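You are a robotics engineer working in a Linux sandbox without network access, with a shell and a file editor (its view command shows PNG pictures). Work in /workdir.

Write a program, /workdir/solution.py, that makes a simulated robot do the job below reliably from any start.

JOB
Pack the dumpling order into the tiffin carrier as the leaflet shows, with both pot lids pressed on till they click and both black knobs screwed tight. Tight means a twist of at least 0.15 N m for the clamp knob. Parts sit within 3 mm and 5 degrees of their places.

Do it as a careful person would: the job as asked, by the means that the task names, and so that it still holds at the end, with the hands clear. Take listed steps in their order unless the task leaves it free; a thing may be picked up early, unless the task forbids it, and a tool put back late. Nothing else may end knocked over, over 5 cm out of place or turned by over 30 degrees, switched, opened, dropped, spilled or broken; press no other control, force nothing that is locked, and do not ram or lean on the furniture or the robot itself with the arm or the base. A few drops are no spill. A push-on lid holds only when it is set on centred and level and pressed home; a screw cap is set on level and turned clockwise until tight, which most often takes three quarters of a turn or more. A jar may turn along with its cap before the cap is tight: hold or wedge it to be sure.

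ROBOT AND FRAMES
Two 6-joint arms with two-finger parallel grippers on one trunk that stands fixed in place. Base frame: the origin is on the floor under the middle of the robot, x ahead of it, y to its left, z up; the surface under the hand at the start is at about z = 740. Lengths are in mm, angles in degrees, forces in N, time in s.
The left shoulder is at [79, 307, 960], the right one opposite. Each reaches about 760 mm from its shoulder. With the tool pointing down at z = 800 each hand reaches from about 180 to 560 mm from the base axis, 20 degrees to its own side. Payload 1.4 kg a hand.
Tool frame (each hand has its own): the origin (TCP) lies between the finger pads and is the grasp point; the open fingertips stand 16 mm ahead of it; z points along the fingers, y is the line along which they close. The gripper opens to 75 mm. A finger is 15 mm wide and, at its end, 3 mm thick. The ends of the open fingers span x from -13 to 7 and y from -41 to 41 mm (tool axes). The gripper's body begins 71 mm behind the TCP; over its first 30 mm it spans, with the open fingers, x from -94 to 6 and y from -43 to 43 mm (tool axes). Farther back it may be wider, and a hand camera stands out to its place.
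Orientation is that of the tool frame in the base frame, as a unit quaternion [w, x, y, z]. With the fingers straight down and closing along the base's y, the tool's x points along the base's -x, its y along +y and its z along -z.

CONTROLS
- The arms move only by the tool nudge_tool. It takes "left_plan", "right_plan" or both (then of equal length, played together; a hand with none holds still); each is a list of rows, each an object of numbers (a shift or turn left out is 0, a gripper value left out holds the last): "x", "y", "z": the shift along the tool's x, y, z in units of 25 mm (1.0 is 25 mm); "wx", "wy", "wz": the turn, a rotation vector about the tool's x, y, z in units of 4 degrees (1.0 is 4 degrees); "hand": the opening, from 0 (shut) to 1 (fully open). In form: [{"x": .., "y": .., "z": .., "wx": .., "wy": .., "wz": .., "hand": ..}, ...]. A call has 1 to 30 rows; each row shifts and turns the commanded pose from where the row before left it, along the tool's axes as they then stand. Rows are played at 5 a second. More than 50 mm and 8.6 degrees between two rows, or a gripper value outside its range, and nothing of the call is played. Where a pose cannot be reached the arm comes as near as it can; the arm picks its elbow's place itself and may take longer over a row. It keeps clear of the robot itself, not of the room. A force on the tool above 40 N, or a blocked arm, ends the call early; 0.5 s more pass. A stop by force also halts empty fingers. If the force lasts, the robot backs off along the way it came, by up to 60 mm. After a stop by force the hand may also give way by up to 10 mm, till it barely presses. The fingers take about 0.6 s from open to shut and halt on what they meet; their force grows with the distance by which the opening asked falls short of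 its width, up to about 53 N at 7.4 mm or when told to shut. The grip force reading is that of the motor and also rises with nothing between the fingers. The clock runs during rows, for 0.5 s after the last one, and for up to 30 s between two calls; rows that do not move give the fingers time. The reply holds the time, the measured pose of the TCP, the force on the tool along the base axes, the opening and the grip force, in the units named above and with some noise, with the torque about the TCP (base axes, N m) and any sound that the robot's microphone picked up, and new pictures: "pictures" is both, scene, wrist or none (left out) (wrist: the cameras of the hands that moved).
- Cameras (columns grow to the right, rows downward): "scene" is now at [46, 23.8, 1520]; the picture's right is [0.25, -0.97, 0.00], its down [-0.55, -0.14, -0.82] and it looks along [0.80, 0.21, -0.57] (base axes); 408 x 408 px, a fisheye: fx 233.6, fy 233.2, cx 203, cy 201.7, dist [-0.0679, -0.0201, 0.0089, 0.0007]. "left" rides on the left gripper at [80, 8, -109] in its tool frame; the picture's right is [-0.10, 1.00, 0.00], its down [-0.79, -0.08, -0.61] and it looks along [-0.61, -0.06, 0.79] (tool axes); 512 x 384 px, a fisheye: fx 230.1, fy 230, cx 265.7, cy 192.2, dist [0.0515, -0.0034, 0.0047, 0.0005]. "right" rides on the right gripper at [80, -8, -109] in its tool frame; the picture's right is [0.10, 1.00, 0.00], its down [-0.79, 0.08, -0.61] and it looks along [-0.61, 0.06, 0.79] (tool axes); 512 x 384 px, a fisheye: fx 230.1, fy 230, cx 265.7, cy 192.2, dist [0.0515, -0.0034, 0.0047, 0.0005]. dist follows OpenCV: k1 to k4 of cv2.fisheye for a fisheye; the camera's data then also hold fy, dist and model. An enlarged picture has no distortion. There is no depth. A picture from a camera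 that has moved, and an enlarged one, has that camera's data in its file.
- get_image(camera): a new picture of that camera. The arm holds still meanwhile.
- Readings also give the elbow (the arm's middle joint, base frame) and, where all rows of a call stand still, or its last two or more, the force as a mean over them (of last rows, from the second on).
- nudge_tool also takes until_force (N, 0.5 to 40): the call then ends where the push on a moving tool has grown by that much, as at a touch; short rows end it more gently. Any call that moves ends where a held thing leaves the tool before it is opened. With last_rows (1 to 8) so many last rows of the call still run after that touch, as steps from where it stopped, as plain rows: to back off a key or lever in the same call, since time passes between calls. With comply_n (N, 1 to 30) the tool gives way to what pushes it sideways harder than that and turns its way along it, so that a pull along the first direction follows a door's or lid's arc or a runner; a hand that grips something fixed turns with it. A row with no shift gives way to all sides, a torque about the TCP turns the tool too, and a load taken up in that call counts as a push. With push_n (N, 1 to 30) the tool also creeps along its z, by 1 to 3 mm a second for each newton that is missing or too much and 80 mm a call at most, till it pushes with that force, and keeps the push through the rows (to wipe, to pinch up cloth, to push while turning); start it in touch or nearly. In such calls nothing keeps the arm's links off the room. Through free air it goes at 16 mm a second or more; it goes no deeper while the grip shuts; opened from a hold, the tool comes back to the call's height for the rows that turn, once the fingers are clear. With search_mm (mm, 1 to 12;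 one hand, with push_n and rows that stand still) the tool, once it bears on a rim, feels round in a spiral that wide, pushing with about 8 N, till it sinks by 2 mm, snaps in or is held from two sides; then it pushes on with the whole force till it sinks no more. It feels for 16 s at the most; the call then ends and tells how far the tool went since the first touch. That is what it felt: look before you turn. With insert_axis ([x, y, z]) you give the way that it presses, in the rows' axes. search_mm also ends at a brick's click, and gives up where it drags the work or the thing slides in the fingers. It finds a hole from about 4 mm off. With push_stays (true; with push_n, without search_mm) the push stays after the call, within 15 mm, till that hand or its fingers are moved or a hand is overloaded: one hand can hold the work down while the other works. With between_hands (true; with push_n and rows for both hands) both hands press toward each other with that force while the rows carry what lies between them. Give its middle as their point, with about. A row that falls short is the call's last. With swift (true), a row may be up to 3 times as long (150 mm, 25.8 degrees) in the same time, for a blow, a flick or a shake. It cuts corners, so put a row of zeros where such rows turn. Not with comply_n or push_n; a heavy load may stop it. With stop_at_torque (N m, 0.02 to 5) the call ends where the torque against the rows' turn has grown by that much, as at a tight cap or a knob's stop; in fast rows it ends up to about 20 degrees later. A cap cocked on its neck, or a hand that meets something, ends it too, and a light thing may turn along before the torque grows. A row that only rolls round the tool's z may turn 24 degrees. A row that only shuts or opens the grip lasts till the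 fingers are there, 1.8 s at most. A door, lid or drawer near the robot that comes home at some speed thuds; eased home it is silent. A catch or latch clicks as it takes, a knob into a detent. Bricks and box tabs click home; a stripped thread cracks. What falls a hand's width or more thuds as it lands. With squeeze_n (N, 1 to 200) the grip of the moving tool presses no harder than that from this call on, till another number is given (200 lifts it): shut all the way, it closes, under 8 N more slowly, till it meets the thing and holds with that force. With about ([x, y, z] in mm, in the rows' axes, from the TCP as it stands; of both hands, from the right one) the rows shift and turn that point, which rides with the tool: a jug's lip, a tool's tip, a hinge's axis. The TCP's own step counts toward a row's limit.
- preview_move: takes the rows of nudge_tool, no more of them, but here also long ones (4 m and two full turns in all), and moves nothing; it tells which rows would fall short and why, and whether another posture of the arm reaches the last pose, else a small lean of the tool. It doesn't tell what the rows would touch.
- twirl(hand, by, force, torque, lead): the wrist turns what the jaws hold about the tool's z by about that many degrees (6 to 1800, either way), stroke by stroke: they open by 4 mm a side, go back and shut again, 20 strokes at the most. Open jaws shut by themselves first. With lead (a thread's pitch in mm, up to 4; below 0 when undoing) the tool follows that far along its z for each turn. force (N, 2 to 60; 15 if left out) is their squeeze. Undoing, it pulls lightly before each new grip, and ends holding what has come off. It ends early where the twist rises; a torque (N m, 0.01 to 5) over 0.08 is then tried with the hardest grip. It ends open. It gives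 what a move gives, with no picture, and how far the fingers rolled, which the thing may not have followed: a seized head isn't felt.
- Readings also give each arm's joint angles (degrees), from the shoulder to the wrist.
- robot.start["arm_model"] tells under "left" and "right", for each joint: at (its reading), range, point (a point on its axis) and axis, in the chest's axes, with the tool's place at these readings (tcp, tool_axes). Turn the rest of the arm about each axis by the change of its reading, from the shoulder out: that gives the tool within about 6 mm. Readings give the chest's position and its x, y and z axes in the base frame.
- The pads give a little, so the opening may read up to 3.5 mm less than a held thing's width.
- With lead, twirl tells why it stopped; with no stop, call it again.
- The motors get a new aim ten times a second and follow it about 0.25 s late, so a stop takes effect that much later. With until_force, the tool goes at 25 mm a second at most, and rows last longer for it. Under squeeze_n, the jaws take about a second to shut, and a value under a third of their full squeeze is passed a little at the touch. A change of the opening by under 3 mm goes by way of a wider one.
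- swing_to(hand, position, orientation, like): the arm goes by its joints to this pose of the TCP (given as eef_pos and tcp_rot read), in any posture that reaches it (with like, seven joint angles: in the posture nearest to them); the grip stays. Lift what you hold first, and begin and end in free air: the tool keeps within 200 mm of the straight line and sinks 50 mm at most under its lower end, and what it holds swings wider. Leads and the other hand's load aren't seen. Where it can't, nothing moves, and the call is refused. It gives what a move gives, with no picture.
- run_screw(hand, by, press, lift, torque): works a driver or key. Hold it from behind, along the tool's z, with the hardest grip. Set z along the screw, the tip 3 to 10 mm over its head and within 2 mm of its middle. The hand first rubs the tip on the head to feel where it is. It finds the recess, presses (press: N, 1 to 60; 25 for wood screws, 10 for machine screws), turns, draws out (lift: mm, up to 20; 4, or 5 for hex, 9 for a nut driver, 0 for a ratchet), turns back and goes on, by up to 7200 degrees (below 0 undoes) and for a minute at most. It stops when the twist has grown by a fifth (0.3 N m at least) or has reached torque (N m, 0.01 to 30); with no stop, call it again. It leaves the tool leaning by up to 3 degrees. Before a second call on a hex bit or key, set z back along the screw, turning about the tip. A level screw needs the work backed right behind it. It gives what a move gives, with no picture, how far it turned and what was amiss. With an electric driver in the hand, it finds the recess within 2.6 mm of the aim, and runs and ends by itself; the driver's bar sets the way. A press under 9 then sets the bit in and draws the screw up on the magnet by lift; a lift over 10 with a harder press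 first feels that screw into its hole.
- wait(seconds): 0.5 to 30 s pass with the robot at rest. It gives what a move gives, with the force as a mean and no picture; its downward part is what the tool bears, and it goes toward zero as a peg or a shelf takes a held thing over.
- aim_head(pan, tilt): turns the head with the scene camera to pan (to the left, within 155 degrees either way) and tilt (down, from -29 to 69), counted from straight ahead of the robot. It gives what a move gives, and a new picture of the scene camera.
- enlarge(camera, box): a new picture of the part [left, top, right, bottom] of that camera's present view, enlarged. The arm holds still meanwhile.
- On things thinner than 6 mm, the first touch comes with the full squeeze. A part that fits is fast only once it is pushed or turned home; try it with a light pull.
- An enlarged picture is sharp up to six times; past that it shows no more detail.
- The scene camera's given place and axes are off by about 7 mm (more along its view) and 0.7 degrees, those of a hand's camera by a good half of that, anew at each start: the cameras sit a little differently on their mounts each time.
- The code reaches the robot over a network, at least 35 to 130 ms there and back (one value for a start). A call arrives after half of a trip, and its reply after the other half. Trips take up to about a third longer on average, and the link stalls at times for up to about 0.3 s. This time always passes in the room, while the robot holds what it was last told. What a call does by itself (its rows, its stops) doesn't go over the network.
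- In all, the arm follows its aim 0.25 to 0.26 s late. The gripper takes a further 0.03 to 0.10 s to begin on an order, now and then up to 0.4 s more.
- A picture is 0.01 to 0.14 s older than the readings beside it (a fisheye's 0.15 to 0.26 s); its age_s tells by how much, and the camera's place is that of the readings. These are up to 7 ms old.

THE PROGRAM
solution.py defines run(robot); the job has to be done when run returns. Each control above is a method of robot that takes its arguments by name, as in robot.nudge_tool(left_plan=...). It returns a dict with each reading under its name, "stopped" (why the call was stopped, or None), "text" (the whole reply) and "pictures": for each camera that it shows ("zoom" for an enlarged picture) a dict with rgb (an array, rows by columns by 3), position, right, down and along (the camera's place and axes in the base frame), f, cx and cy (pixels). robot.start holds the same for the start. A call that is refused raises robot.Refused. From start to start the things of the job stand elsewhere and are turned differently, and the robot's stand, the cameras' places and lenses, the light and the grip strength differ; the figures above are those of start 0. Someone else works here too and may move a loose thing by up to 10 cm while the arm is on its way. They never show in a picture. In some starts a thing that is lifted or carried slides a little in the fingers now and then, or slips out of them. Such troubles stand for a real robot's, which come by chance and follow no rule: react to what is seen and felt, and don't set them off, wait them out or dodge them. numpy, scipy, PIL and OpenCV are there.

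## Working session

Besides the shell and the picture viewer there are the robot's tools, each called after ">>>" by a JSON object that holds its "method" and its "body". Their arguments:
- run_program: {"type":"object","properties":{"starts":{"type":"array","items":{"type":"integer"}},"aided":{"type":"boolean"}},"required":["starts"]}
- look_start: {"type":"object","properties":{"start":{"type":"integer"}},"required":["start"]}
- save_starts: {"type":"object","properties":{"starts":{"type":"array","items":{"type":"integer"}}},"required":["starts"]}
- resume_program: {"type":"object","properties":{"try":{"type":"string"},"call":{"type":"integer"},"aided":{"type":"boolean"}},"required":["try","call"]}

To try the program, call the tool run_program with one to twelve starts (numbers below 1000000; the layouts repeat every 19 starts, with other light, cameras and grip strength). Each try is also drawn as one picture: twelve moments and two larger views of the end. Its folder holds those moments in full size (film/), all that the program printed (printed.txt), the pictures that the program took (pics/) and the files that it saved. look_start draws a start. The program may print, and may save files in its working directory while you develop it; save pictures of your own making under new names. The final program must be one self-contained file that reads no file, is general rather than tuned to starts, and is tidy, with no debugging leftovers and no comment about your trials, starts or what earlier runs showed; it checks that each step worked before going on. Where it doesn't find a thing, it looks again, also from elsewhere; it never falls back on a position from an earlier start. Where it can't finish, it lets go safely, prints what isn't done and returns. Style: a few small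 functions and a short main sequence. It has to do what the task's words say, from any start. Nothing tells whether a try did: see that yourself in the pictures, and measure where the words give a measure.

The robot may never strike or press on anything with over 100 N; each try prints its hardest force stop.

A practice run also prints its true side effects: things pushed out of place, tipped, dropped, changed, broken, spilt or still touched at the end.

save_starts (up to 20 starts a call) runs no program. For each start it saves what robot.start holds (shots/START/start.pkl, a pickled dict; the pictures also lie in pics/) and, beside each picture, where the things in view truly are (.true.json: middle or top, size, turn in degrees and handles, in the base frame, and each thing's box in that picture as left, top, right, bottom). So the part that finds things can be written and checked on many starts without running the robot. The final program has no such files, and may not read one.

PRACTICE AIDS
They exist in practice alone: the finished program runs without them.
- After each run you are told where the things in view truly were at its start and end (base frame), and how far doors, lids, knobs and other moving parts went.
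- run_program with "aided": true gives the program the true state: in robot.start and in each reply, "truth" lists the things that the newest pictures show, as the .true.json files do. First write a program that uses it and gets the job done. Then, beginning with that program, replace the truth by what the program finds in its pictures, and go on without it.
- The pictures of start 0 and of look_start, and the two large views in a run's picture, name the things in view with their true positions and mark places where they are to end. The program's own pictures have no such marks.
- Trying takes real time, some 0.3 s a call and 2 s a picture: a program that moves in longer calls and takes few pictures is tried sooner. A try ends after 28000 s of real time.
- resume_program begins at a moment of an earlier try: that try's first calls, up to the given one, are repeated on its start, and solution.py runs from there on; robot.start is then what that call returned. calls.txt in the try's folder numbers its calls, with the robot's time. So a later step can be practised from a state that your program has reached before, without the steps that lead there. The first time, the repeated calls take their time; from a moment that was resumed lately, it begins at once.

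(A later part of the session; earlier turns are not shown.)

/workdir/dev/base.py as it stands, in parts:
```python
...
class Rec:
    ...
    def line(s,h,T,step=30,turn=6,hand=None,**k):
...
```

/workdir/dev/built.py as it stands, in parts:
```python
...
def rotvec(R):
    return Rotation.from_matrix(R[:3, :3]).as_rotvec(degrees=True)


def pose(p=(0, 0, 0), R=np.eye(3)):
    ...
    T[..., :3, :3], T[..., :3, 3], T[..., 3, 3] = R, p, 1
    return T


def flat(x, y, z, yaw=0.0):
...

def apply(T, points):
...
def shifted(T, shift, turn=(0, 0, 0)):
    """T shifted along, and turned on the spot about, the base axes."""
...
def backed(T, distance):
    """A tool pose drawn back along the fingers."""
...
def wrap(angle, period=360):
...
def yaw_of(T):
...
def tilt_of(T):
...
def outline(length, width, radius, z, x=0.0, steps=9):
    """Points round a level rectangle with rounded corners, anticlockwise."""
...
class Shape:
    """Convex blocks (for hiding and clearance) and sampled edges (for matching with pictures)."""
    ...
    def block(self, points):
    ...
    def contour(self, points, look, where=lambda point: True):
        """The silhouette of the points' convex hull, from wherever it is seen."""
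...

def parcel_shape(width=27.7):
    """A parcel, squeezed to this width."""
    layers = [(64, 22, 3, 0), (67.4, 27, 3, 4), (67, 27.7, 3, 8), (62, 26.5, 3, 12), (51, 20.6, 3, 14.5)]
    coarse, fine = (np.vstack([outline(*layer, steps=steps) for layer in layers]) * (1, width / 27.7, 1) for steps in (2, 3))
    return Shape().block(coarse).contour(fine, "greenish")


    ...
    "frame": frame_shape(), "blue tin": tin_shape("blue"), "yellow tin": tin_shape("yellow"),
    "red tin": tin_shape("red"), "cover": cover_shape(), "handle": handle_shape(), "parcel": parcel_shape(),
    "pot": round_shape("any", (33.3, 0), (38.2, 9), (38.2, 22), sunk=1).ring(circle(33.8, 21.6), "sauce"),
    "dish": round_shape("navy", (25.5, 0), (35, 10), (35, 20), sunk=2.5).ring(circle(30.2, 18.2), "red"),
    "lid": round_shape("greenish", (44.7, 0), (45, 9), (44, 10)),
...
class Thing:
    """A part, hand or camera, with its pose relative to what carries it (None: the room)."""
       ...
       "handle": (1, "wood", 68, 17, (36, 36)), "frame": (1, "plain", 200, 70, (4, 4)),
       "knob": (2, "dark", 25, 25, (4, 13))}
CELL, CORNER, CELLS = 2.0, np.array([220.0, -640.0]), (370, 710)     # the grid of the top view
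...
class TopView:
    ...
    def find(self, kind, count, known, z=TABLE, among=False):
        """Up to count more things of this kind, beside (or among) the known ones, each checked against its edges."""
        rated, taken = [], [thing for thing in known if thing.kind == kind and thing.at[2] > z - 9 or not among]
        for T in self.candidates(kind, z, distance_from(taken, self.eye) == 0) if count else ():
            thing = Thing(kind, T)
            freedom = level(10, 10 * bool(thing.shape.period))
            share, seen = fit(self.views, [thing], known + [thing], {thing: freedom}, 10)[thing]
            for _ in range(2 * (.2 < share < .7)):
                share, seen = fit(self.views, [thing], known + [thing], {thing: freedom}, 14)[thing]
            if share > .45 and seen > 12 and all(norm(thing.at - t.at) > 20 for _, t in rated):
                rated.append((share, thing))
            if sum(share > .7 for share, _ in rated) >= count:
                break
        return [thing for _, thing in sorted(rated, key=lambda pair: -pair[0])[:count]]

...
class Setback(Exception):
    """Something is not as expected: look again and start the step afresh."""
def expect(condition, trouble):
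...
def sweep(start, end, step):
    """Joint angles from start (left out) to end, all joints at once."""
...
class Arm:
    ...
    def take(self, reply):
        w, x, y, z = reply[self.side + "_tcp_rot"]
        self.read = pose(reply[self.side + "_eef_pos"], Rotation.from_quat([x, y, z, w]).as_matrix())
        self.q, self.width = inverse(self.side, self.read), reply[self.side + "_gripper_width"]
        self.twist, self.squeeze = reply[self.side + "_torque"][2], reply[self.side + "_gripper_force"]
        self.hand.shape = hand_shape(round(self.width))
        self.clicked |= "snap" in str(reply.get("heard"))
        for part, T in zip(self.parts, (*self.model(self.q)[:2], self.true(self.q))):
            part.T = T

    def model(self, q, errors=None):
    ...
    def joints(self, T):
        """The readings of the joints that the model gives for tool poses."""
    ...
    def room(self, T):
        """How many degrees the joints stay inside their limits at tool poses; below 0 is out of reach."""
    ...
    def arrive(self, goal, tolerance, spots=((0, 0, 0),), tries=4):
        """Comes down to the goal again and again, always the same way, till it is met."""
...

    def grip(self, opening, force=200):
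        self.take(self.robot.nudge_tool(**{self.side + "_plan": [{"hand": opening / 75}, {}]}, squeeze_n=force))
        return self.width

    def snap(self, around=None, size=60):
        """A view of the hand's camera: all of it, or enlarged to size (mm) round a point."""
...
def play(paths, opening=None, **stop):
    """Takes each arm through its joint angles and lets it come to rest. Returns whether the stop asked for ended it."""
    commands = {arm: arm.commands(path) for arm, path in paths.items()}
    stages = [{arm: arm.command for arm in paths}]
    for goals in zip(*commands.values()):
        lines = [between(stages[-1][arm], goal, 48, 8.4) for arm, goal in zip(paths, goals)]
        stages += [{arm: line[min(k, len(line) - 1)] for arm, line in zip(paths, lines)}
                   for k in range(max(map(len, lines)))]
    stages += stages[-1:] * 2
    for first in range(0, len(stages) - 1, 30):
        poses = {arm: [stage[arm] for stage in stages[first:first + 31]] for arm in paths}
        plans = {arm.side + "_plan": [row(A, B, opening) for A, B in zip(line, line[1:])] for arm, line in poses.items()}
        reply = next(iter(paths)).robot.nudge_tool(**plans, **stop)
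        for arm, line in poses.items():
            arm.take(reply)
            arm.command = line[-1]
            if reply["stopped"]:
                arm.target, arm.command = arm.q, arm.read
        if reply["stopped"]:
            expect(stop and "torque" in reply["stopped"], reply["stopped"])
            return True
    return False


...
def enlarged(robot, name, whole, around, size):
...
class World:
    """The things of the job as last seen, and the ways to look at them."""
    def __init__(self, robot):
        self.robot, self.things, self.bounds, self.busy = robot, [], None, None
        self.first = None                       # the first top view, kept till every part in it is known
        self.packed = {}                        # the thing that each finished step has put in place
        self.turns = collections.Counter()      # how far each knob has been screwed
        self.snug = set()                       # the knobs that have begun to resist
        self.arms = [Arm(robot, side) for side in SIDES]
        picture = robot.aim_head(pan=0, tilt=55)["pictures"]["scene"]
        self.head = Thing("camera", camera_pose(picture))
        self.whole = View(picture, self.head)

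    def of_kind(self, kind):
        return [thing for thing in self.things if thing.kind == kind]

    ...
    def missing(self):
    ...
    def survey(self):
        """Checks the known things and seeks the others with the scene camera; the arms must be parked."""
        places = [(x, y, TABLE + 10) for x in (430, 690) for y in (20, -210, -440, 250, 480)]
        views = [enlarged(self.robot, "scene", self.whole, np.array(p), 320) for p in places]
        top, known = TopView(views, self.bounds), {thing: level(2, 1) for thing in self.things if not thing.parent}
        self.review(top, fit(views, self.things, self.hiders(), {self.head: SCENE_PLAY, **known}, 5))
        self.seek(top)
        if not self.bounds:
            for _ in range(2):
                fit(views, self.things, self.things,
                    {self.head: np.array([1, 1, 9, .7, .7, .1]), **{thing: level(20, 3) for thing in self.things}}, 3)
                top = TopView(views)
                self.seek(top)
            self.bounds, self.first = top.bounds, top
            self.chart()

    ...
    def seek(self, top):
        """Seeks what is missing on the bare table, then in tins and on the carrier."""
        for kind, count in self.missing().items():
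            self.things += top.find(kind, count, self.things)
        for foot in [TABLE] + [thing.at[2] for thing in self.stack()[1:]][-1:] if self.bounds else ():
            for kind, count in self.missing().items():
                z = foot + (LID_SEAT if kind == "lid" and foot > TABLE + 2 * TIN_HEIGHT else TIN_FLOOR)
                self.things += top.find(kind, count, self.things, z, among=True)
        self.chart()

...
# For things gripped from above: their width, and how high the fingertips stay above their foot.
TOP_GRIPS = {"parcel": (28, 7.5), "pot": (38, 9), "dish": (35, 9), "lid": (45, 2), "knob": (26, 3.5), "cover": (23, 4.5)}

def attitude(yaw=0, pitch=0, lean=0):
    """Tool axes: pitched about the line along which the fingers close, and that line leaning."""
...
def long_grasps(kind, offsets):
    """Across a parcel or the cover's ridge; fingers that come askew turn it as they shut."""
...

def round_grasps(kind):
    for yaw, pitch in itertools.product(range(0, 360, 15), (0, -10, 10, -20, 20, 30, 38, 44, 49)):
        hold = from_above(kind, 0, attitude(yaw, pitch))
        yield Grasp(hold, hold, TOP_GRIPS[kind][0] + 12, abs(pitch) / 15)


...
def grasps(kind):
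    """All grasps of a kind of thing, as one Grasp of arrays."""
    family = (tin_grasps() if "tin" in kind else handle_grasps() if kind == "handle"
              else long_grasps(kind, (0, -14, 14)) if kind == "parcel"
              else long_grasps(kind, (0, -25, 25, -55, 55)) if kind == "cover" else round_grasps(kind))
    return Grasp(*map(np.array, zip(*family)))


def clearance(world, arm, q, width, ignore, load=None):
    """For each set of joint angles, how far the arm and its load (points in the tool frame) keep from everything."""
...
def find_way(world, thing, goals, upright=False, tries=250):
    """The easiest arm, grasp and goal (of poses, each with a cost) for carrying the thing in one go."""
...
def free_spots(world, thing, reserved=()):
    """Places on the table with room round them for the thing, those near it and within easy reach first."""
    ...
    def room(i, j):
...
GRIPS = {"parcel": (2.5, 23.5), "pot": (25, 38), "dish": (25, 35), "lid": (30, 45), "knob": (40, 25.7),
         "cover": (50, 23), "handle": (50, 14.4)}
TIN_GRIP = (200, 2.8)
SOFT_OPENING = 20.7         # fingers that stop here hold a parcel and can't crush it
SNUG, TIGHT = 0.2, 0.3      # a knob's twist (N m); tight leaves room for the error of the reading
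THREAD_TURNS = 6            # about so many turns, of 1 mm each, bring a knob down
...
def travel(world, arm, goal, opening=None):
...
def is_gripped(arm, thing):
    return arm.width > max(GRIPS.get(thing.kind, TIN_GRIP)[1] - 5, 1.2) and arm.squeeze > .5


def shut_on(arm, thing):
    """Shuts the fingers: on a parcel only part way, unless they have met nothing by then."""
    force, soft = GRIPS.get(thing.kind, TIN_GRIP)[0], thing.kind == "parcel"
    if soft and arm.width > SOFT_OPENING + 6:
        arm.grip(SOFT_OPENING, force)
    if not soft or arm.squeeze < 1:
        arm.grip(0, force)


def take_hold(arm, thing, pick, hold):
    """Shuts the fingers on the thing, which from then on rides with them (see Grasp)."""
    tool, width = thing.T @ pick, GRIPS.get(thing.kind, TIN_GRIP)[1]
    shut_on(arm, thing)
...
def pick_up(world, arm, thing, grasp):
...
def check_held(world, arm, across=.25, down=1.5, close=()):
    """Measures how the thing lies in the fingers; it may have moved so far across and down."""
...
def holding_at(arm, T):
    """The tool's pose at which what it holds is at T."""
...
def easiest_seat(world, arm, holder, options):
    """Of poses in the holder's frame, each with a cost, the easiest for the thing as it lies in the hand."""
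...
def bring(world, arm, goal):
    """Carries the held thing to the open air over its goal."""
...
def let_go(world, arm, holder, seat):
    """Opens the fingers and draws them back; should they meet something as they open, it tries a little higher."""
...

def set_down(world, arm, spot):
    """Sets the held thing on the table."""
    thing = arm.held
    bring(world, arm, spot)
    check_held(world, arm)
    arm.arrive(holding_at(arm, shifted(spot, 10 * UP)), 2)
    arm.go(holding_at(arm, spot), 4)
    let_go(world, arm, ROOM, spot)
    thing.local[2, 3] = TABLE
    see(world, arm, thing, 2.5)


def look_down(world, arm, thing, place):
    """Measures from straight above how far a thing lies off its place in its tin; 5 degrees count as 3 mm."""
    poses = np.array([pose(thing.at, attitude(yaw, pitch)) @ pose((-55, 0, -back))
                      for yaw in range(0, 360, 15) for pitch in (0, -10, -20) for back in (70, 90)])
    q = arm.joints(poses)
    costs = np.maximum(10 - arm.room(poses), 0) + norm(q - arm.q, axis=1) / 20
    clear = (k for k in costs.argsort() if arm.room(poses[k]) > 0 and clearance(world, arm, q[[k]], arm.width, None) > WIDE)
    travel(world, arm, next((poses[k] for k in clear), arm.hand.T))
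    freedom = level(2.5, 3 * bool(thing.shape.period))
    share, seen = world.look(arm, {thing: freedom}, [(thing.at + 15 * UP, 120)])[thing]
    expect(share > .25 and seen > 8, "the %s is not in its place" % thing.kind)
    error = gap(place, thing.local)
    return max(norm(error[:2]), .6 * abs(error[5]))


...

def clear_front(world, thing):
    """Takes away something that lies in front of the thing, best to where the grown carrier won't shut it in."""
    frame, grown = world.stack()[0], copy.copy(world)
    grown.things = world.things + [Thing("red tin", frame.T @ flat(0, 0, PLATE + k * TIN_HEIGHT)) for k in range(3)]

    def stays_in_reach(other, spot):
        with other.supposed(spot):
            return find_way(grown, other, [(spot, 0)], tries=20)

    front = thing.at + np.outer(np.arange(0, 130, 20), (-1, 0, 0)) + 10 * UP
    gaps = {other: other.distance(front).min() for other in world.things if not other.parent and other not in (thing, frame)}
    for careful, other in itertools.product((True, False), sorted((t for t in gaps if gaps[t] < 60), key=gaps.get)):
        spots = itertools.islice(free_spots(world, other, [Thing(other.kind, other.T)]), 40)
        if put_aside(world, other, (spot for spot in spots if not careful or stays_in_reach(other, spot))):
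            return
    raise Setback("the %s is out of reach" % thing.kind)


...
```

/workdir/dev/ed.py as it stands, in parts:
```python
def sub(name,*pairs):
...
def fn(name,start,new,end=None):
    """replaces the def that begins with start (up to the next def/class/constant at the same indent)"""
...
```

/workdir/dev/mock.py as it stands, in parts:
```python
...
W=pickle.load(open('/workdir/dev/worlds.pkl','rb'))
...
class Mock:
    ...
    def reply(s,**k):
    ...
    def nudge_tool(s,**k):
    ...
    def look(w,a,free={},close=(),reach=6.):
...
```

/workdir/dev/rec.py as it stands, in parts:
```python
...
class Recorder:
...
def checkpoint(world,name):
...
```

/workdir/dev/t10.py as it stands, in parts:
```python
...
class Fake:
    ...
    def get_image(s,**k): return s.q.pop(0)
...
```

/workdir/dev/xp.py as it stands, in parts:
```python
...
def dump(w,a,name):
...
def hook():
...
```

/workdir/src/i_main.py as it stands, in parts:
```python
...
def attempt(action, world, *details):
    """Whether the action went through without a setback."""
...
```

View /workdir/pics/a.png

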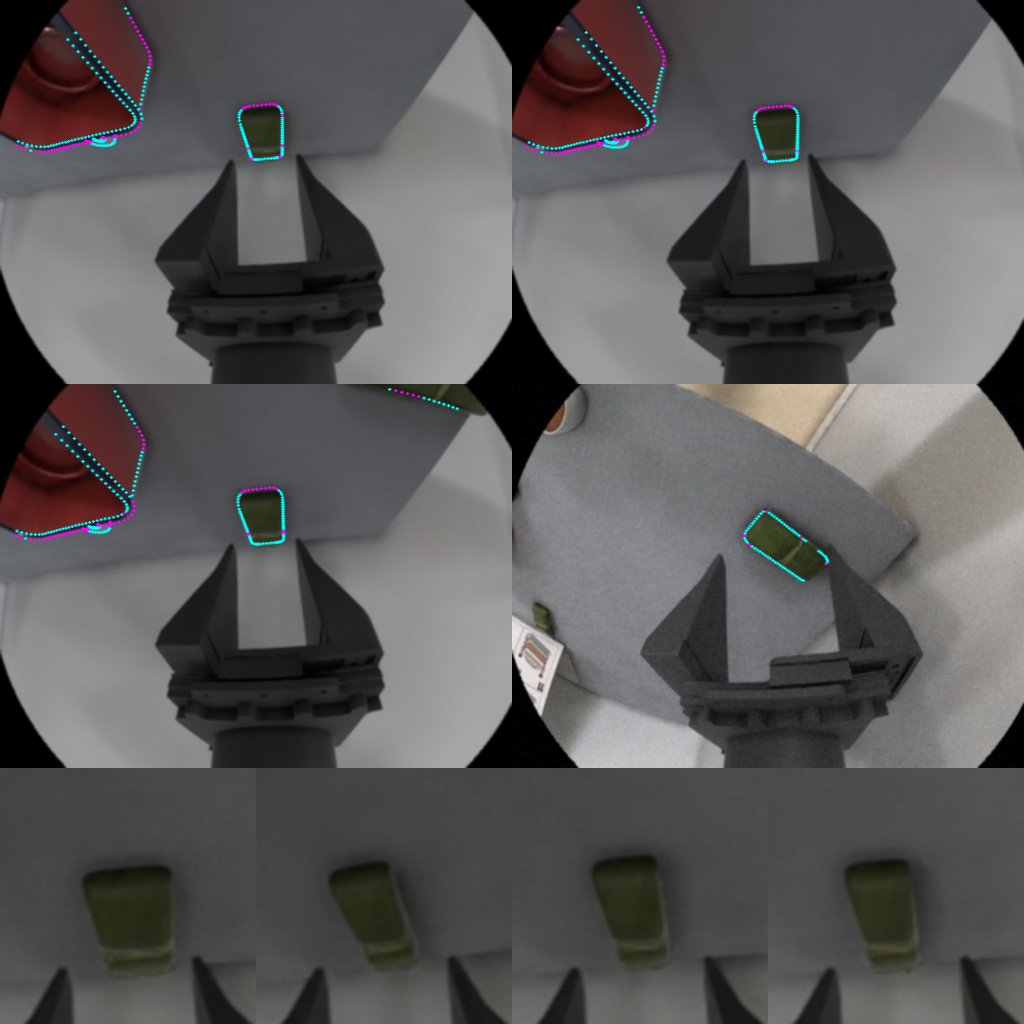

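View /workdir/pics/b.png

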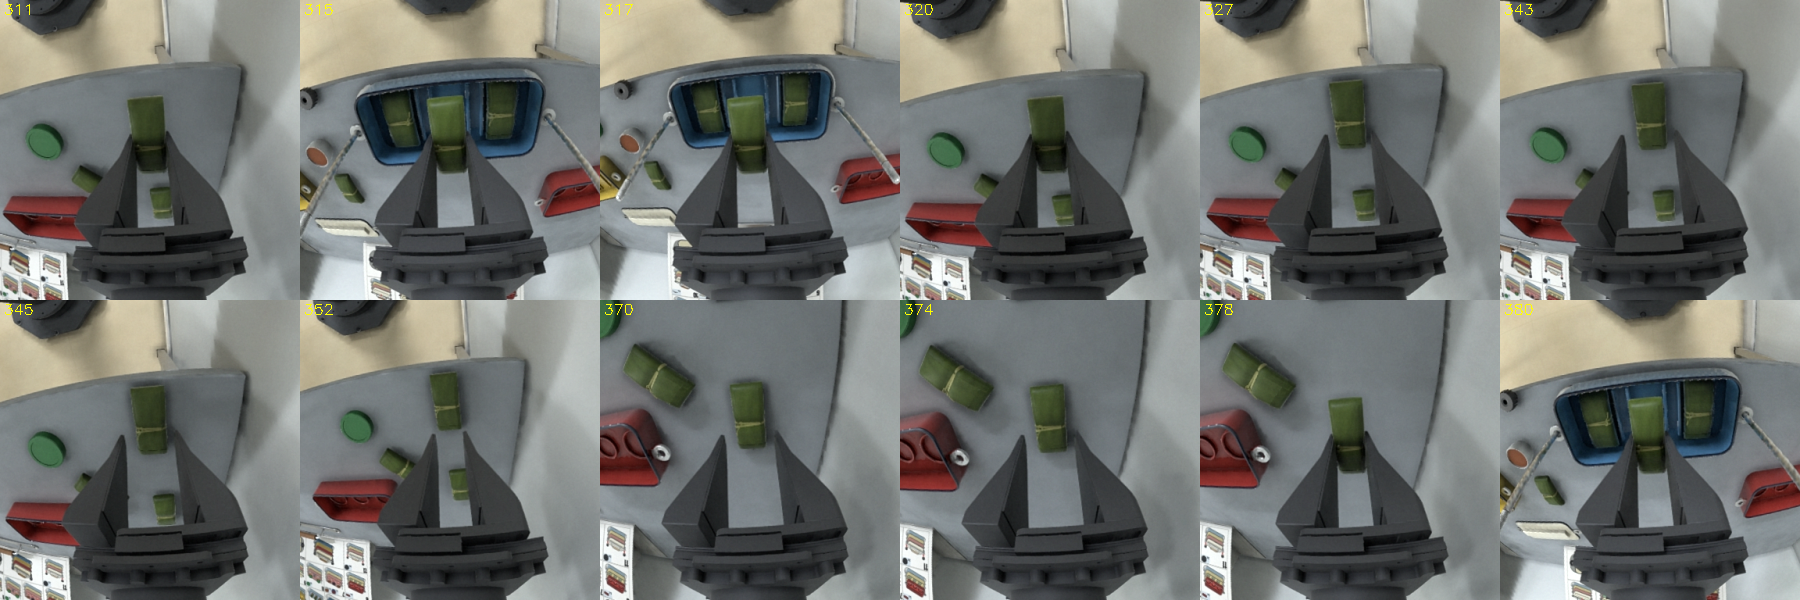

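```bash
cd /workdir; cp -r src src_bak9; grep -h -B3 "left the tool" runs/0[123]*/log.txt 2>/dev/null | grep -E "stopped|check_held|pick " | cut -c1-150 | tail -24; cd dev; python3 - <<'E'
from ed import *
fn('b','def parcel_shape','''
def parcel_shape(width=27.7, roll=0, rest=0.0):
    """A parcel, squeezed to this width; or rolled about its length, with its middle so high over the table."""
    layers = [(64, 22, 3, 0), (67.4, 27, 3, 4), (67, 27.7, 3, 8), (62, 26.5, 3, 12), (51, 20.6, 3, 14.5)]
    coarse, fine = (np.vstack([outline(*layer, steps=steps) for layer in layers]) * (1, width / 27.7, 1) for steps in (2, 3))
    T = pose(rest * UP, rot(roll, 0, 0)) @ pose(-7.5 * UP * bool(roll))
    return Shape(360 if roll % 180 else 180).block(apply(T, coarse)).contour(apply(T, fine), "greenish")
''')
sub('b','''"parcel": parcel_shape(),
''','''"parcel": parcel_shape(),
    "tipped parcel": parcel_shape(roll=90, rest=14), "upturned parcel": parcel_shape(roll=180, rest=9),
''')
sub('d','''       "knob": (2, "dark", 25, 25, (4, 13))}''','''       "knob": (2, "dark", 25, 25, (4, 13)),
       "tipped parcel": (0, "leaf", 67, 16, (3, 25)), "upturned parcel": (0, "leaf", 67, 27, (3, 13))}''',
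'''        rated, taken = [], [thing for thing in known if thing.kind == kind and thing.at[2] > z - 9 or not among]
''','''        rated, taken = [], [thing for thing in known if not among or kind in thing.kind
                            and (thing.at[2] > z - 9 or not thing.parent)]
''')
sub('e','''        self.take(self.robot.nudge_tool(**{self.side + "_plan": [{"hand": opening / 75}, {}]}, squeeze_n=force))
''','''        self.take(self.robot.nudge_tool(**{self.side + "_plan": [{"hand": opening / 75}] + [{}] * rest}, squeeze_n=force))
''','def grip(self, opening, force=200):','def grip(self, opening, force=200, rest=1):',
'''        self.clicked |= "snap" in str(reply.get("heard"))
''','''        self.clicked |= "snap" in str(reply.get("heard"))
        if reply.get("stopped"):
            self.target, self.command = self.q, self.read
''','''            arm.take(reply)
            arm.command = line[-1]
            if reply["stopped"]:
                arm.target, arm.command = arm.q, arm.read
''','''            arm.command = line[-1]
            arm.take(reply)
''')
sub('f','''        return [thing for thing in self.things if thing.kind == kind]''','''        return [thing for thing in self.things if thing.kind.endswith(kind)]''',
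'''        self.snug = set()                       # the knobs that have begun to resist
''','''        self.snug = set()                       # the knobs that have begun to resist
        self.upright = set()                    # the parcels that are known to lie the right way up
''',
'''            self.bounds, self.first = top.bounds, top
''','''            self.bounds, self.first, self.upright = top.bounds, top, set(self.of_kind("parcel"))
''',
'''            self.things += top.find(kind, count, self.things)
''','''            self.things += top.find(kind, count, self.things)
        if self.bounds:
            self.things += top.find("tipped parcel", self.missing().get("parcel", 0), self.things)
''')
sub('g','''"cover": (23, 4.5)}''','''"cover": (23, 4.5),
             "tipped parcel": (70, 12), "upturned parcel": (70, 7)}''',
'''def round_grasps(kind):''','''def end_grasps(kind):
    """Over both ends of a parcel, which can then be rolled."""
    for yaw, pitch in itertools.product((90, 270), range(-40, 49, 8)):
        hold = backed(pose((0, 0, TOP_GRIPS[kind][1] + 3), attitude(yaw, pitch)), 13)
        yield Grasp(hold, hold, 75, 0)


def round_grasps(kind):''',
'''if kind == "parcel"
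              else long_grasps(kind, (0, -25''','''if kind == "parcel" else end_grasps(kind) if "parcel" in kind
              else long_grasps(kind, (0, -25''')
sub('h','''"cover": (50, 23), "handle": (50, 14.4)}''','''"cover": (50, 23), "handle": (50, 14.4), "tipped parcel": (2.5, 63.5), "upturned parcel": (2.5, 63.5)}''',
'''SOFT_OPENING = 20.7         # fingers that stop here hold a parcel and can't crush it
''','''GIVE = 2.8                  # fingers that stop so far short of a parcel's width hold it and can't crush it
''',
'''1.2) and arm.squeeze > .5''','''1.2) and arm.squeeze > .8''')
fn('h','def shut_on','''
def shut_on(arm, thing):
    """Shuts the fingers; on a parcel only part way, and anew from farther out if they hardly press."""
    force, width = GRIPS.get(thing.kind, TIN_GRIP)
    if "parcel" not in thing.kind:
        return arm.grip(0, force)
    for _ in range(2):
        if arm.width < width + 3 and arm.squeeze < 1.2:
            arm.grip(width + 7, force)
        if arm.width > width + 3:
            arm.grip(width - GIVE, force, rest=4)
''')
sub('h','''def set_down(world, arm, spot):
    """Sets the held thing on the table."""
    thing = arm.held
    bring(world, arm, spot)
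    check_held(world, arm)
    arm.arrive(holding_at(arm, shifted(spot, 10 * UP)), 2)
    arm.go(holding_at(arm, spot), 4)
    let_go(world, arm, ROOM, spot)
    thing.local[2, 3] = TABLE
    see(world, arm, thing, 2.5)
''','''def leave_at(world, arm, spot):
    bring(world, arm, spot)
    check_held(world, arm)
    arm.arrive(holding_at(arm, shifted(spot, 10 * UP)), 2)
    arm.go(holding_at(arm, spot), 4)
    let_go(world, arm, ROOM, spot)


def set_down(world, arm, spot):
    """Sets the held thing on the table."""
    thing = arm.held
    leave_at(world, arm, spot)
    thing.local[2, 3] = TABLE
    see(world, arm, thing, 2.5)


def hover(world, arms, poses, extra=0):
    """Takes one of the hands to the easiest of the poses (each may have a cost) that is in the open, if there is one."""
    costs = np.array([extra + np.maximum(10 - arm.room(poses), 0) + norm(arm.joints(poses) - arm.q, axis=1) / 20
                      for arm in arms])
    for a, k in zip(*np.unravel_index(costs.argsort(None), costs.shape)):
        arm = arms[a]
        if arm.room(poses[k]) > 0 and clearance(world, arm, arm.joints(poses[[k]]), arm.width, None) > WIDE:
            use(world, arm)
            travel(world, arm, poses[k])
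            return arm
''',
'''    poses = np.array([pose(thing.at, attitude(yaw, pitch)) @ pose((-55, 0, -back))
                      for yaw in range(0, 360, 15) for pitch in (0, -10, -20) for back in (70, 90)])
    q = arm.joints(poses)
    costs = np.maximum(10 - arm.room(poses), 0) + norm(q - arm.q, axis=1) / 20
    clear = (k for k in costs.argsort() if arm.room(poses[k]) > 0 and clearance(world, arm, q[[k]], arm.width, None) > WIDE)
    travel(world, arm, next((poses[k] for k in clear), arm.hand.T))
''','''    hover(world, [arm], np.array([pose(thing.at, attitude(yaw, pitch)) @ pose((-55, 0, -back))
                                  for yaw in range(0, 360, 15) for pitch in (0, -10, -20) for back in (70, 90)]))
''',
'''def clear_front(world, thing):''','''def roll_over(world, thing):
    """Takes a parcel by its ends and sets it down rolled by up to a quarter turn; from its side, onto its bottom."""
    goals, senses = [], (-1,) if thing.kind == "tipped parcel" else (-1, 1)
    for (k, spot), yaw, sense, roll in itertools.product(
            enumerate(itertools.islice(free_spots(world, thing), 20)), (0, 180), senses, (88, 80, 72, 64, 56)):
        T = spot @ flat(0, 0, 0, yaw) @ pose(R=rot(sense * roll, 0, 0))
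        corners = apply(T, thing.shape.corners)
        goals.append((shifted(T, spot[:3, 3] + 2 * UP - (*corners.mean(0)[:2], corners[:, 2].min())), k / 8 + (88 - roll) / 8))
    way = goals and find_way(world, thing, goals)
    expect(way, "no hand can roll the parcel over")
    pick_up(world, way.arm, thing, way.grasp)
    seat = easiest_seat(world, way.arm, ROOM, goals)
    leave_at(world, way.arm, seat)
    thing.T = flat(*apply(seat, thing.shape.corners).mean(0)[:2], TABLE, yaw_of(seat))


def clear_front(world, thing):''')
E
cat > exp.py <<'E'
hook()
import traceback
def tru(w,a,t):
    T=[x for x in w.robot.get_image(camera=a.side).get('truth') or [] if 'leaf' in x['name']]
    x=min(T,key=lambda x:norm(np.array(x['centre'][:2])-t.at[:2])); return x
def photos(w,t,tag):
    w.things.remove(t); g=Thing('tipped parcel',t.T); out=[]
    for pitches,ahead in (((20,30),-15),((0,-10),-55),((20,30),-15)):
        yaws=np.arange(0,360,15); want=90 if not out else 0
        P=np.array([t.T@pose(8*UP,attitude(y,p))@pose((ahead,0,-b)) for y in yaws for p in pitches for b in (60,85)])
        ex=np.array([abs(wrap(y-want,180))/8 for y in yaws for p in pitches for b in (60,85)])
        w.things.append(g); a=hover(w,w.arms,P,ex); w.things.remove(g); w.look(a)
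        w.views=[a.snap(),a.snap(t.at+10*UP,120),enlarged(w.robot,'scene',w.whole,t.at,150)]
        w.things.append(t); dump(w,a,'%s_photo%d'%(tag,len(out))); w.things.remove(t); out.append(1)
    w.things.append(t); x=tru(w,a,t); print('!',tag,x['centre'],x['yaw'],x['tilt'],x['foot_top_z'],x['size'],'est',fmt([*t.at,yaw_of(t.T)])); return a,x
def become(t,kind,yaw=0): t.kind,t.shape=kind,SHAPES[kind]; t.T=t.T@flat(0,0,0,yaw)
def experiment(robot):
    w=World(Recorder(robot)); attempt(get_ready,w); checkpoint(w,'ready')
    t=min(w.of_kind('parcel'),key=lambda t:np.hypot(t.at[0]-420,t.at[1]-200)); a=w.arms[0]
    g=globals(); la=leave_at; last=[]
    def la2(w,a,seat): last[:]=[seat,a]; print('! width',a.width,a.squeeze,'roll',fmt(rotvec(inv(flat(0,0,0,yaw_of(seat)))@seat)),'tilt %.0f'%(180-tilt_of(a.hand.T))); la(w,a,seat)
    g['leave_at']=la2
    try:
        photos(w,t,'up'); 
        t.kind='upturned parcel'; roll_over(w,t); s=last[0][2,1]
        become(t,'tipped parcel',0 if s>0 else 180); a,x=photos(w,t,'side')
        # roll on the wrong way, onto its top
        t.shape=parcel_shape(roll=-90,rest=14); t.T=t.T@flat(0,0,0,180); SHAPES['x']=SHAPES['tipped parcel']; SHAPES['tipped parcel']=t.shape
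        roll_over(w,t); SHAPES['tipped parcel']=SHAPES['x']; become(t,'upturned parcel'); photos(w,t,'down')
        roll_over(w,t); s=last[0][2,1]; become(t,'tipped parcel',180 if s>0 else 0); photos(w,t,'side2')
        roll_over(w,t); become(t,'parcel'); photos(w,t,'up2')
    except Exception: print('!',traceback.format_exc()[-600:])
    attempt(clear_hands,w)
E
export OMP_NUM_THREADS=1 OPENBLAS_NUM_THREADS=1; cat > f3.py <<'E'
from mock import *
for k in (0,2,5,6,9,13):
    R=Mock(k); w=R.w=World(R); w.things=[Thing(kd,T) for kd,T in W[k][0]]; w.bounds=tuple(W[k][1:3]); w.ground=ndimage.maximum_filter(W[k][3],25); w.leeway=CELL*ndimage.distance_transform_edt(W[k][3]==TABLE)-6
    World.look=lambda w,a,free={},close=(),reach=6.:collections.defaultdict(lambda:(.8,100))
    play({arm: sweep(arm.q, PARKED, 5) for arm in w.arms})
    L.pick_up=lambda w,a,t,g:(_ for _ in ()).throw(Setback('ok %s pitch %.0f'%(a.side,180-tilt_of(g.pick))))
    fw=L.__dict__.setdefault('fw0',L.find_way)
    def f(w,t,goals,**k):
        way=fw(w,t,goals,**k)
        if way: print('roll %.0f'%tilt_of(goals[way.goal][0]),end=' ')
        return way
    L.find_way=f
    for t in w.of_kind('parcel')[:4]:
        for kind in ('tipped parcel','upturned parcel'):
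            t.kind,t.shape=kind,SHAPES[kind]; t0=time.time()
            try: roll_over(w,t)
            except Setback as e: print(k,kind[:3],fmt(t.at[:2]),'%.0f'%yaw_of(t.T),e,'%.1fs'%(time.time()-t0),end=' | ')
        print(); t.kind,t.shape='parcel',SHAPES['parcel']
E
timeout 200 python3 f3.py
```

```text
   [54] stopped: stopped in row 2 (left hand): the held thing left the tool; the commanded pose is now the measured one
   [63] stopped: stopped in row 2 (left hand): the held thing left the tool; the commanded pose is now the measured one
   [66] stopped: stopped in row 2 (left hand): the held thing left the tool; the commanded pose is now the measured one
   [69] stopped: stopped in row 2 (left hand): the held thing left the tool; the commanded pose is now the measured one
   [72] stopped: stopped in row 2 (left hand): the held thing left the tool; the commanded pose is now the measured one
   [73] stopped: stopped in row 2 (left hand): the held thing left the tool; the commanded pose is now the measured one
load.Setback: stopped in row 2 (left hand): the held thing left the tool; the commanded pose is now the measured one
   [43] stopped: stopped in row 2 (right hand): the held thing left the tool; the commanded pose is now the measured one
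   [49] stopped: stopped in row 2 (right hand): the held thing left the tool; the commanded pose is now the measured one
   [55] stopped: stopped in row 2 (right hand): the held thing left the tool; the commanded pose is now the measured one
   [58] stopped: stopped in row 2 (right hand): the held thing left the tool; the commanded pose is now the measured one
   [64] stopped: stopped in row 2 (right hand): the held thing left the tool; the commanded pose is now the measured one
   [67] stopped: stopped in row 2 (right hand): the held thing left the tool; the commanded pose is now the measured one
   [70] stopped: stopped in row 2 (right hand): the held thing left the tool; the commanded pose is now the measured one
   [73] stopped: stopped in row 2 (right hand): the held thing left the tool; the commanded pose is now the measured one
   [76] stopped: stopped in row 2 (right hand): the held thing left the tool; the commanded pose is now the measured one
   [79] stopped: stopped in row 2 (right hand): the held thing left the tool; the commanded pose is now the measured one
   [86] stopped: stopped in row 1 (right hand): the held thing left the tool; the commanded pose is now the measured one
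load.Setback: stopped in row 1 (right hand): the held thing left the tool; the commanded pose is now the measured one
   [40] stopped: stopped in row 2 (left hand): the held thing left the tool; the commanded pose is now the measured one
   [44] stopped: stopped in row 1 (left hand): the held thing left the tool; the commanded pose is now the measured one
load.Setback: stopped in row 1 (left hand): the held thing left the tool; the commanded pose is now the measured one
   [331] stopped: stopped in row 2 (left hand): the held thing left the tool; the commanded pose is now the measured one
   [343] stopped: stopped in row 2 (left hand): the held thing left the tool; the commanded pose is now the measured one
roll 72 0 tip [467.6 324.6] 19 ok left pitch 24 0.9s | roll 64 0 upt [467.6 324.6] 19 ok left pitch 16 1.1s | 
roll 64 0 tip [473.5 256.8] 161 ok left pitch 16 1.0s | roll 72 0 upt [473.5 256.8] 161 ok left pitch 24 0.9s | 
roll 56 0 tip [459.6 112.2] 61 ok left pitch 8 0.8s | roll 56 0 upt [459.6 112.2] 61 ok left pitch 24 1.2s | 
roll 56 0 tip [449.6 -71.2] 93 ok right pitch 8 1.4s | roll 56 0 upt [449.6 -71.2] 93 ok right pitch 24 1.3s | 
roll 72 2 tip [391.6 103.9] 171 ok left pitch 24 1.0s | roll 72 2 upt [391.6 103.9] 171 ok left pitch 24 1.4s | 
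roll 72 2 tip [398.8 32.3] 13 ok right pitch 24 1.2s | roll 56 2 upt [398.8 32.3] 13 ok right pitch 24 2.2s | 
roll 72 2 tip [502.6 416.8] 2 ok left pitch 24 1.1s | roll 72 2 upt [502.6 416.8] 2 ok left pitch 24 1.2s | 
roll 72 2 tip [389.9 166.2] -1 ok left pitch 24 0.5s | roll 72 2 upt [389.9 166.2] -1 ok left pitch 24 1.1s | 
roll 72 5 tip [389.0 275.5] 20 ok left pitch 24 0.5s | roll 72 5 upt [389.0 275.5] 20 ok left pitch 24 0.9s | 
roll 56 5 tip [395.0 -31.4] 61 ok right pitch 8 1.3s | roll 72 5 upt [395.0 -31.4] 61 ok right pitch 24 1.2s | 
5 tip [493.6 180.6] 11 no hand can roll the parcel over 3.6s | roll 64 5 upt [493.6 180.6] 11 ok left pitch 16 1.1s | 
5 tip [429.4 489.9] 88 no hand can roll the parcel over 0.1s | 5 upt [429.4 489.9] 88 no hand can roll the parcel over 0.1s | 
roll 72 6 tip [517.6 339.0] 3 ok left pitch 24 0.8s | roll 72 6 upt [517.6 339.0] 3 ok left pitch 24 1.2s | 
6 tip [525.0 73.5] 10 no hand can roll the parcel over 3.7s | roll 56 6 upt [525.0 73.5] 10 ok left pitch 24 0.9s | 
roll 72 6 tip [493.0 261.8] 169 ok left pitch 24 0.8s | roll 72 6 upt [493.0 261.8] 169 ok left pitch 24 0.9s | 
6 tip [491.7 442.2] 114 no hand can roll the parcel over 2.7s | roll 64 6 upt [491.7 442.2] 114 ok left pitch 24 1.0s | 
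9 tip [582.7 274.5] 171 no hand can roll the parcel over 1.7s | 9 upt [582.7 274.5] 171 no hand can roll the parcel over 2.6s | 
roll 72 9 tip [459.0 355.5] 22 ok left pitch 24 1.1s | roll 72 9 upt [459.0 355.5] 22 ok left pitch 24 1.4s | 
roll 64 9 tip [465.7 451.0] 42 ok left pitch 16 1.1s | roll 72 9 upt [465.7 451.0] 42 ok left pitch 24 1.6s | 
roll 72 9 tip [441.6 162.4] 150 ok left pitch 24 1.2s | roll 72 9 upt [441.6 162.4] 150 ok left pitch 24 1.4s | 
roll 56 13 tip [502.1 190.2] 19 ok left pitch 8 1.0s | roll 56 13 upt [502.1 190.2] 19 ok left pitch 8 2.1s | 
roll 72 13 tip [506.7 85.3] 9 ok right pitch 24 1.3s | roll 56 13 upt [506.7 85.3] 9 ok left pitch 24 2.2s | 
roll 72 13 tip [497.2 371.9] 10 ok left pitch 24 1.4s | roll 64 13 upt [497.2 371.9] 10 ok left pitch 16 1.9s | 
roll 72 13 tip [503.0 314.8] 4 ok left pitch 24 1.5s | roll 72 13 upt [503.0 314.8] 4 ok left pitch 24 1.5s | 
```

```bash
cd /workdir/dev; wc -l src/*.py; cat exp.py; ls /workdir | head -30
```

```text
hook()
import traceback
def tru(w,a,t):
    T=[x for x in w.robot.get_image(camera=a.side).get('truth') or [] if 'leaf' in x['name']]
    x=min(T,key=lambda x:norm(np.array(x['centre'][:2])-t.at[:2])); return x
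def photos(w,t,tag):
    w.things.remove(t); g=Thing('tipped parcel',t.T); out=[]
    for pitches,ahead in (((20,30),-15),((0,-10),-55),((20,30),-15)):
        yaws=np.arange(0,360,15); want=90 if not out else 0
        P=np.array([t.T@pose(8*UP,attitude(y,p))@pose((ahead,0,-b)) for y in yaws for p in pitches for b in (60,85)])
        ex=np.array([abs(wrap(y-want,180))/8 for y in yaws for p in pitches for b in (60,85)])
        w.things.append(g); a=hover(w,w.arms,P,ex); w.things.remove(g); w.look(a)
        w.views=[a.snap(),a.snap(t.at+10*UP,120),enlarged(w.robot,'scene',w.whole,t.at,150)]
        w.things.append(t); dump(w,a,'%s_photo%d'%(tag,len(out))); w.things.remove(t); out.append(1)
    w.things.append(t); x=tru(w,a,t); print('!',tag,x['centre'],x['yaw'],x['tilt'],x['foot_top_z'],x['size'],'est',fmt([*t.at,yaw_of(t.T)])); return a,x
def become(t,kind,yaw=0): t.kind,t.shape=kind,SHAPES[kind]; t.T=t.T@flat(0,0,0,yaw)
def experiment(robot):
    w=World(Recorder(robot)); attempt(get_ready,w); checkpoint(w,'ready')
    t=min(w.of_kind('parcel'),key=lambda t:np.hypot(t.at[0]-420,t.at[1]-200)); a=w.arms[0]
    g=globals(); la=leave_at; last=[]
    def la2(w,a,seat): last[:]=[seat,a]; print('! width',a.width,a.squeeze,'roll',fmt(rotvec(inv(flat(0,0,0,yaw_of(seat)))@seat)),'tilt %.0f'%(180-tilt_of(a.hand.T))); la(w,a,seat)
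    g['leave_at']=la2
    try:
        photos(w,t,'up'); 
        t.kind='upturned parcel'; roll_over(w,t); s=last[0][2,1]
        become(t,'tipped parcel',0 if s>0 else 180); a,x=photos(w,t,'side')
        # roll on the wrong way, onto its top
        t.shape=parcel_shape(roll=-90,rest=14); t.T=t.T@flat(0,0,0,180); SHAPES['x']=SHAPES['tipped parcel']; SHAPES['tipped parcel']=t.shape
        roll_over(w,t); SHAPES['tipped parcel']=SHAPES['x']; become(t,'upturned parcel'); photos(w,t,'down')
        roll_over(w,t); s=last[0][2,1]; become(t,'tipped parcel',180 if s>0 else 0); photos(w,t,'side2')
        roll_over(w,t); become(t,'parcel'); photos(w,t,'up2')
    except Exception: print('!',traceback.format_exc()[-600:])
    attempt(clear_hands,w)
dev
pics
runs
shots
solution.py
src
src_bak1
src_bak2
src_bak3
src_bak4
src_bak5
src_bak6
src_bak7
src_bak8
src_bak9
start0wc: 'src/*.py': No such file or directory
```

```bash
cd /workdir/dev; cat src/i_main.py; cat src/h_moves.py
```

```text
cat: src/i_main.py: No such file or directory
cat: src/h_moves.py: No such file or directory
```

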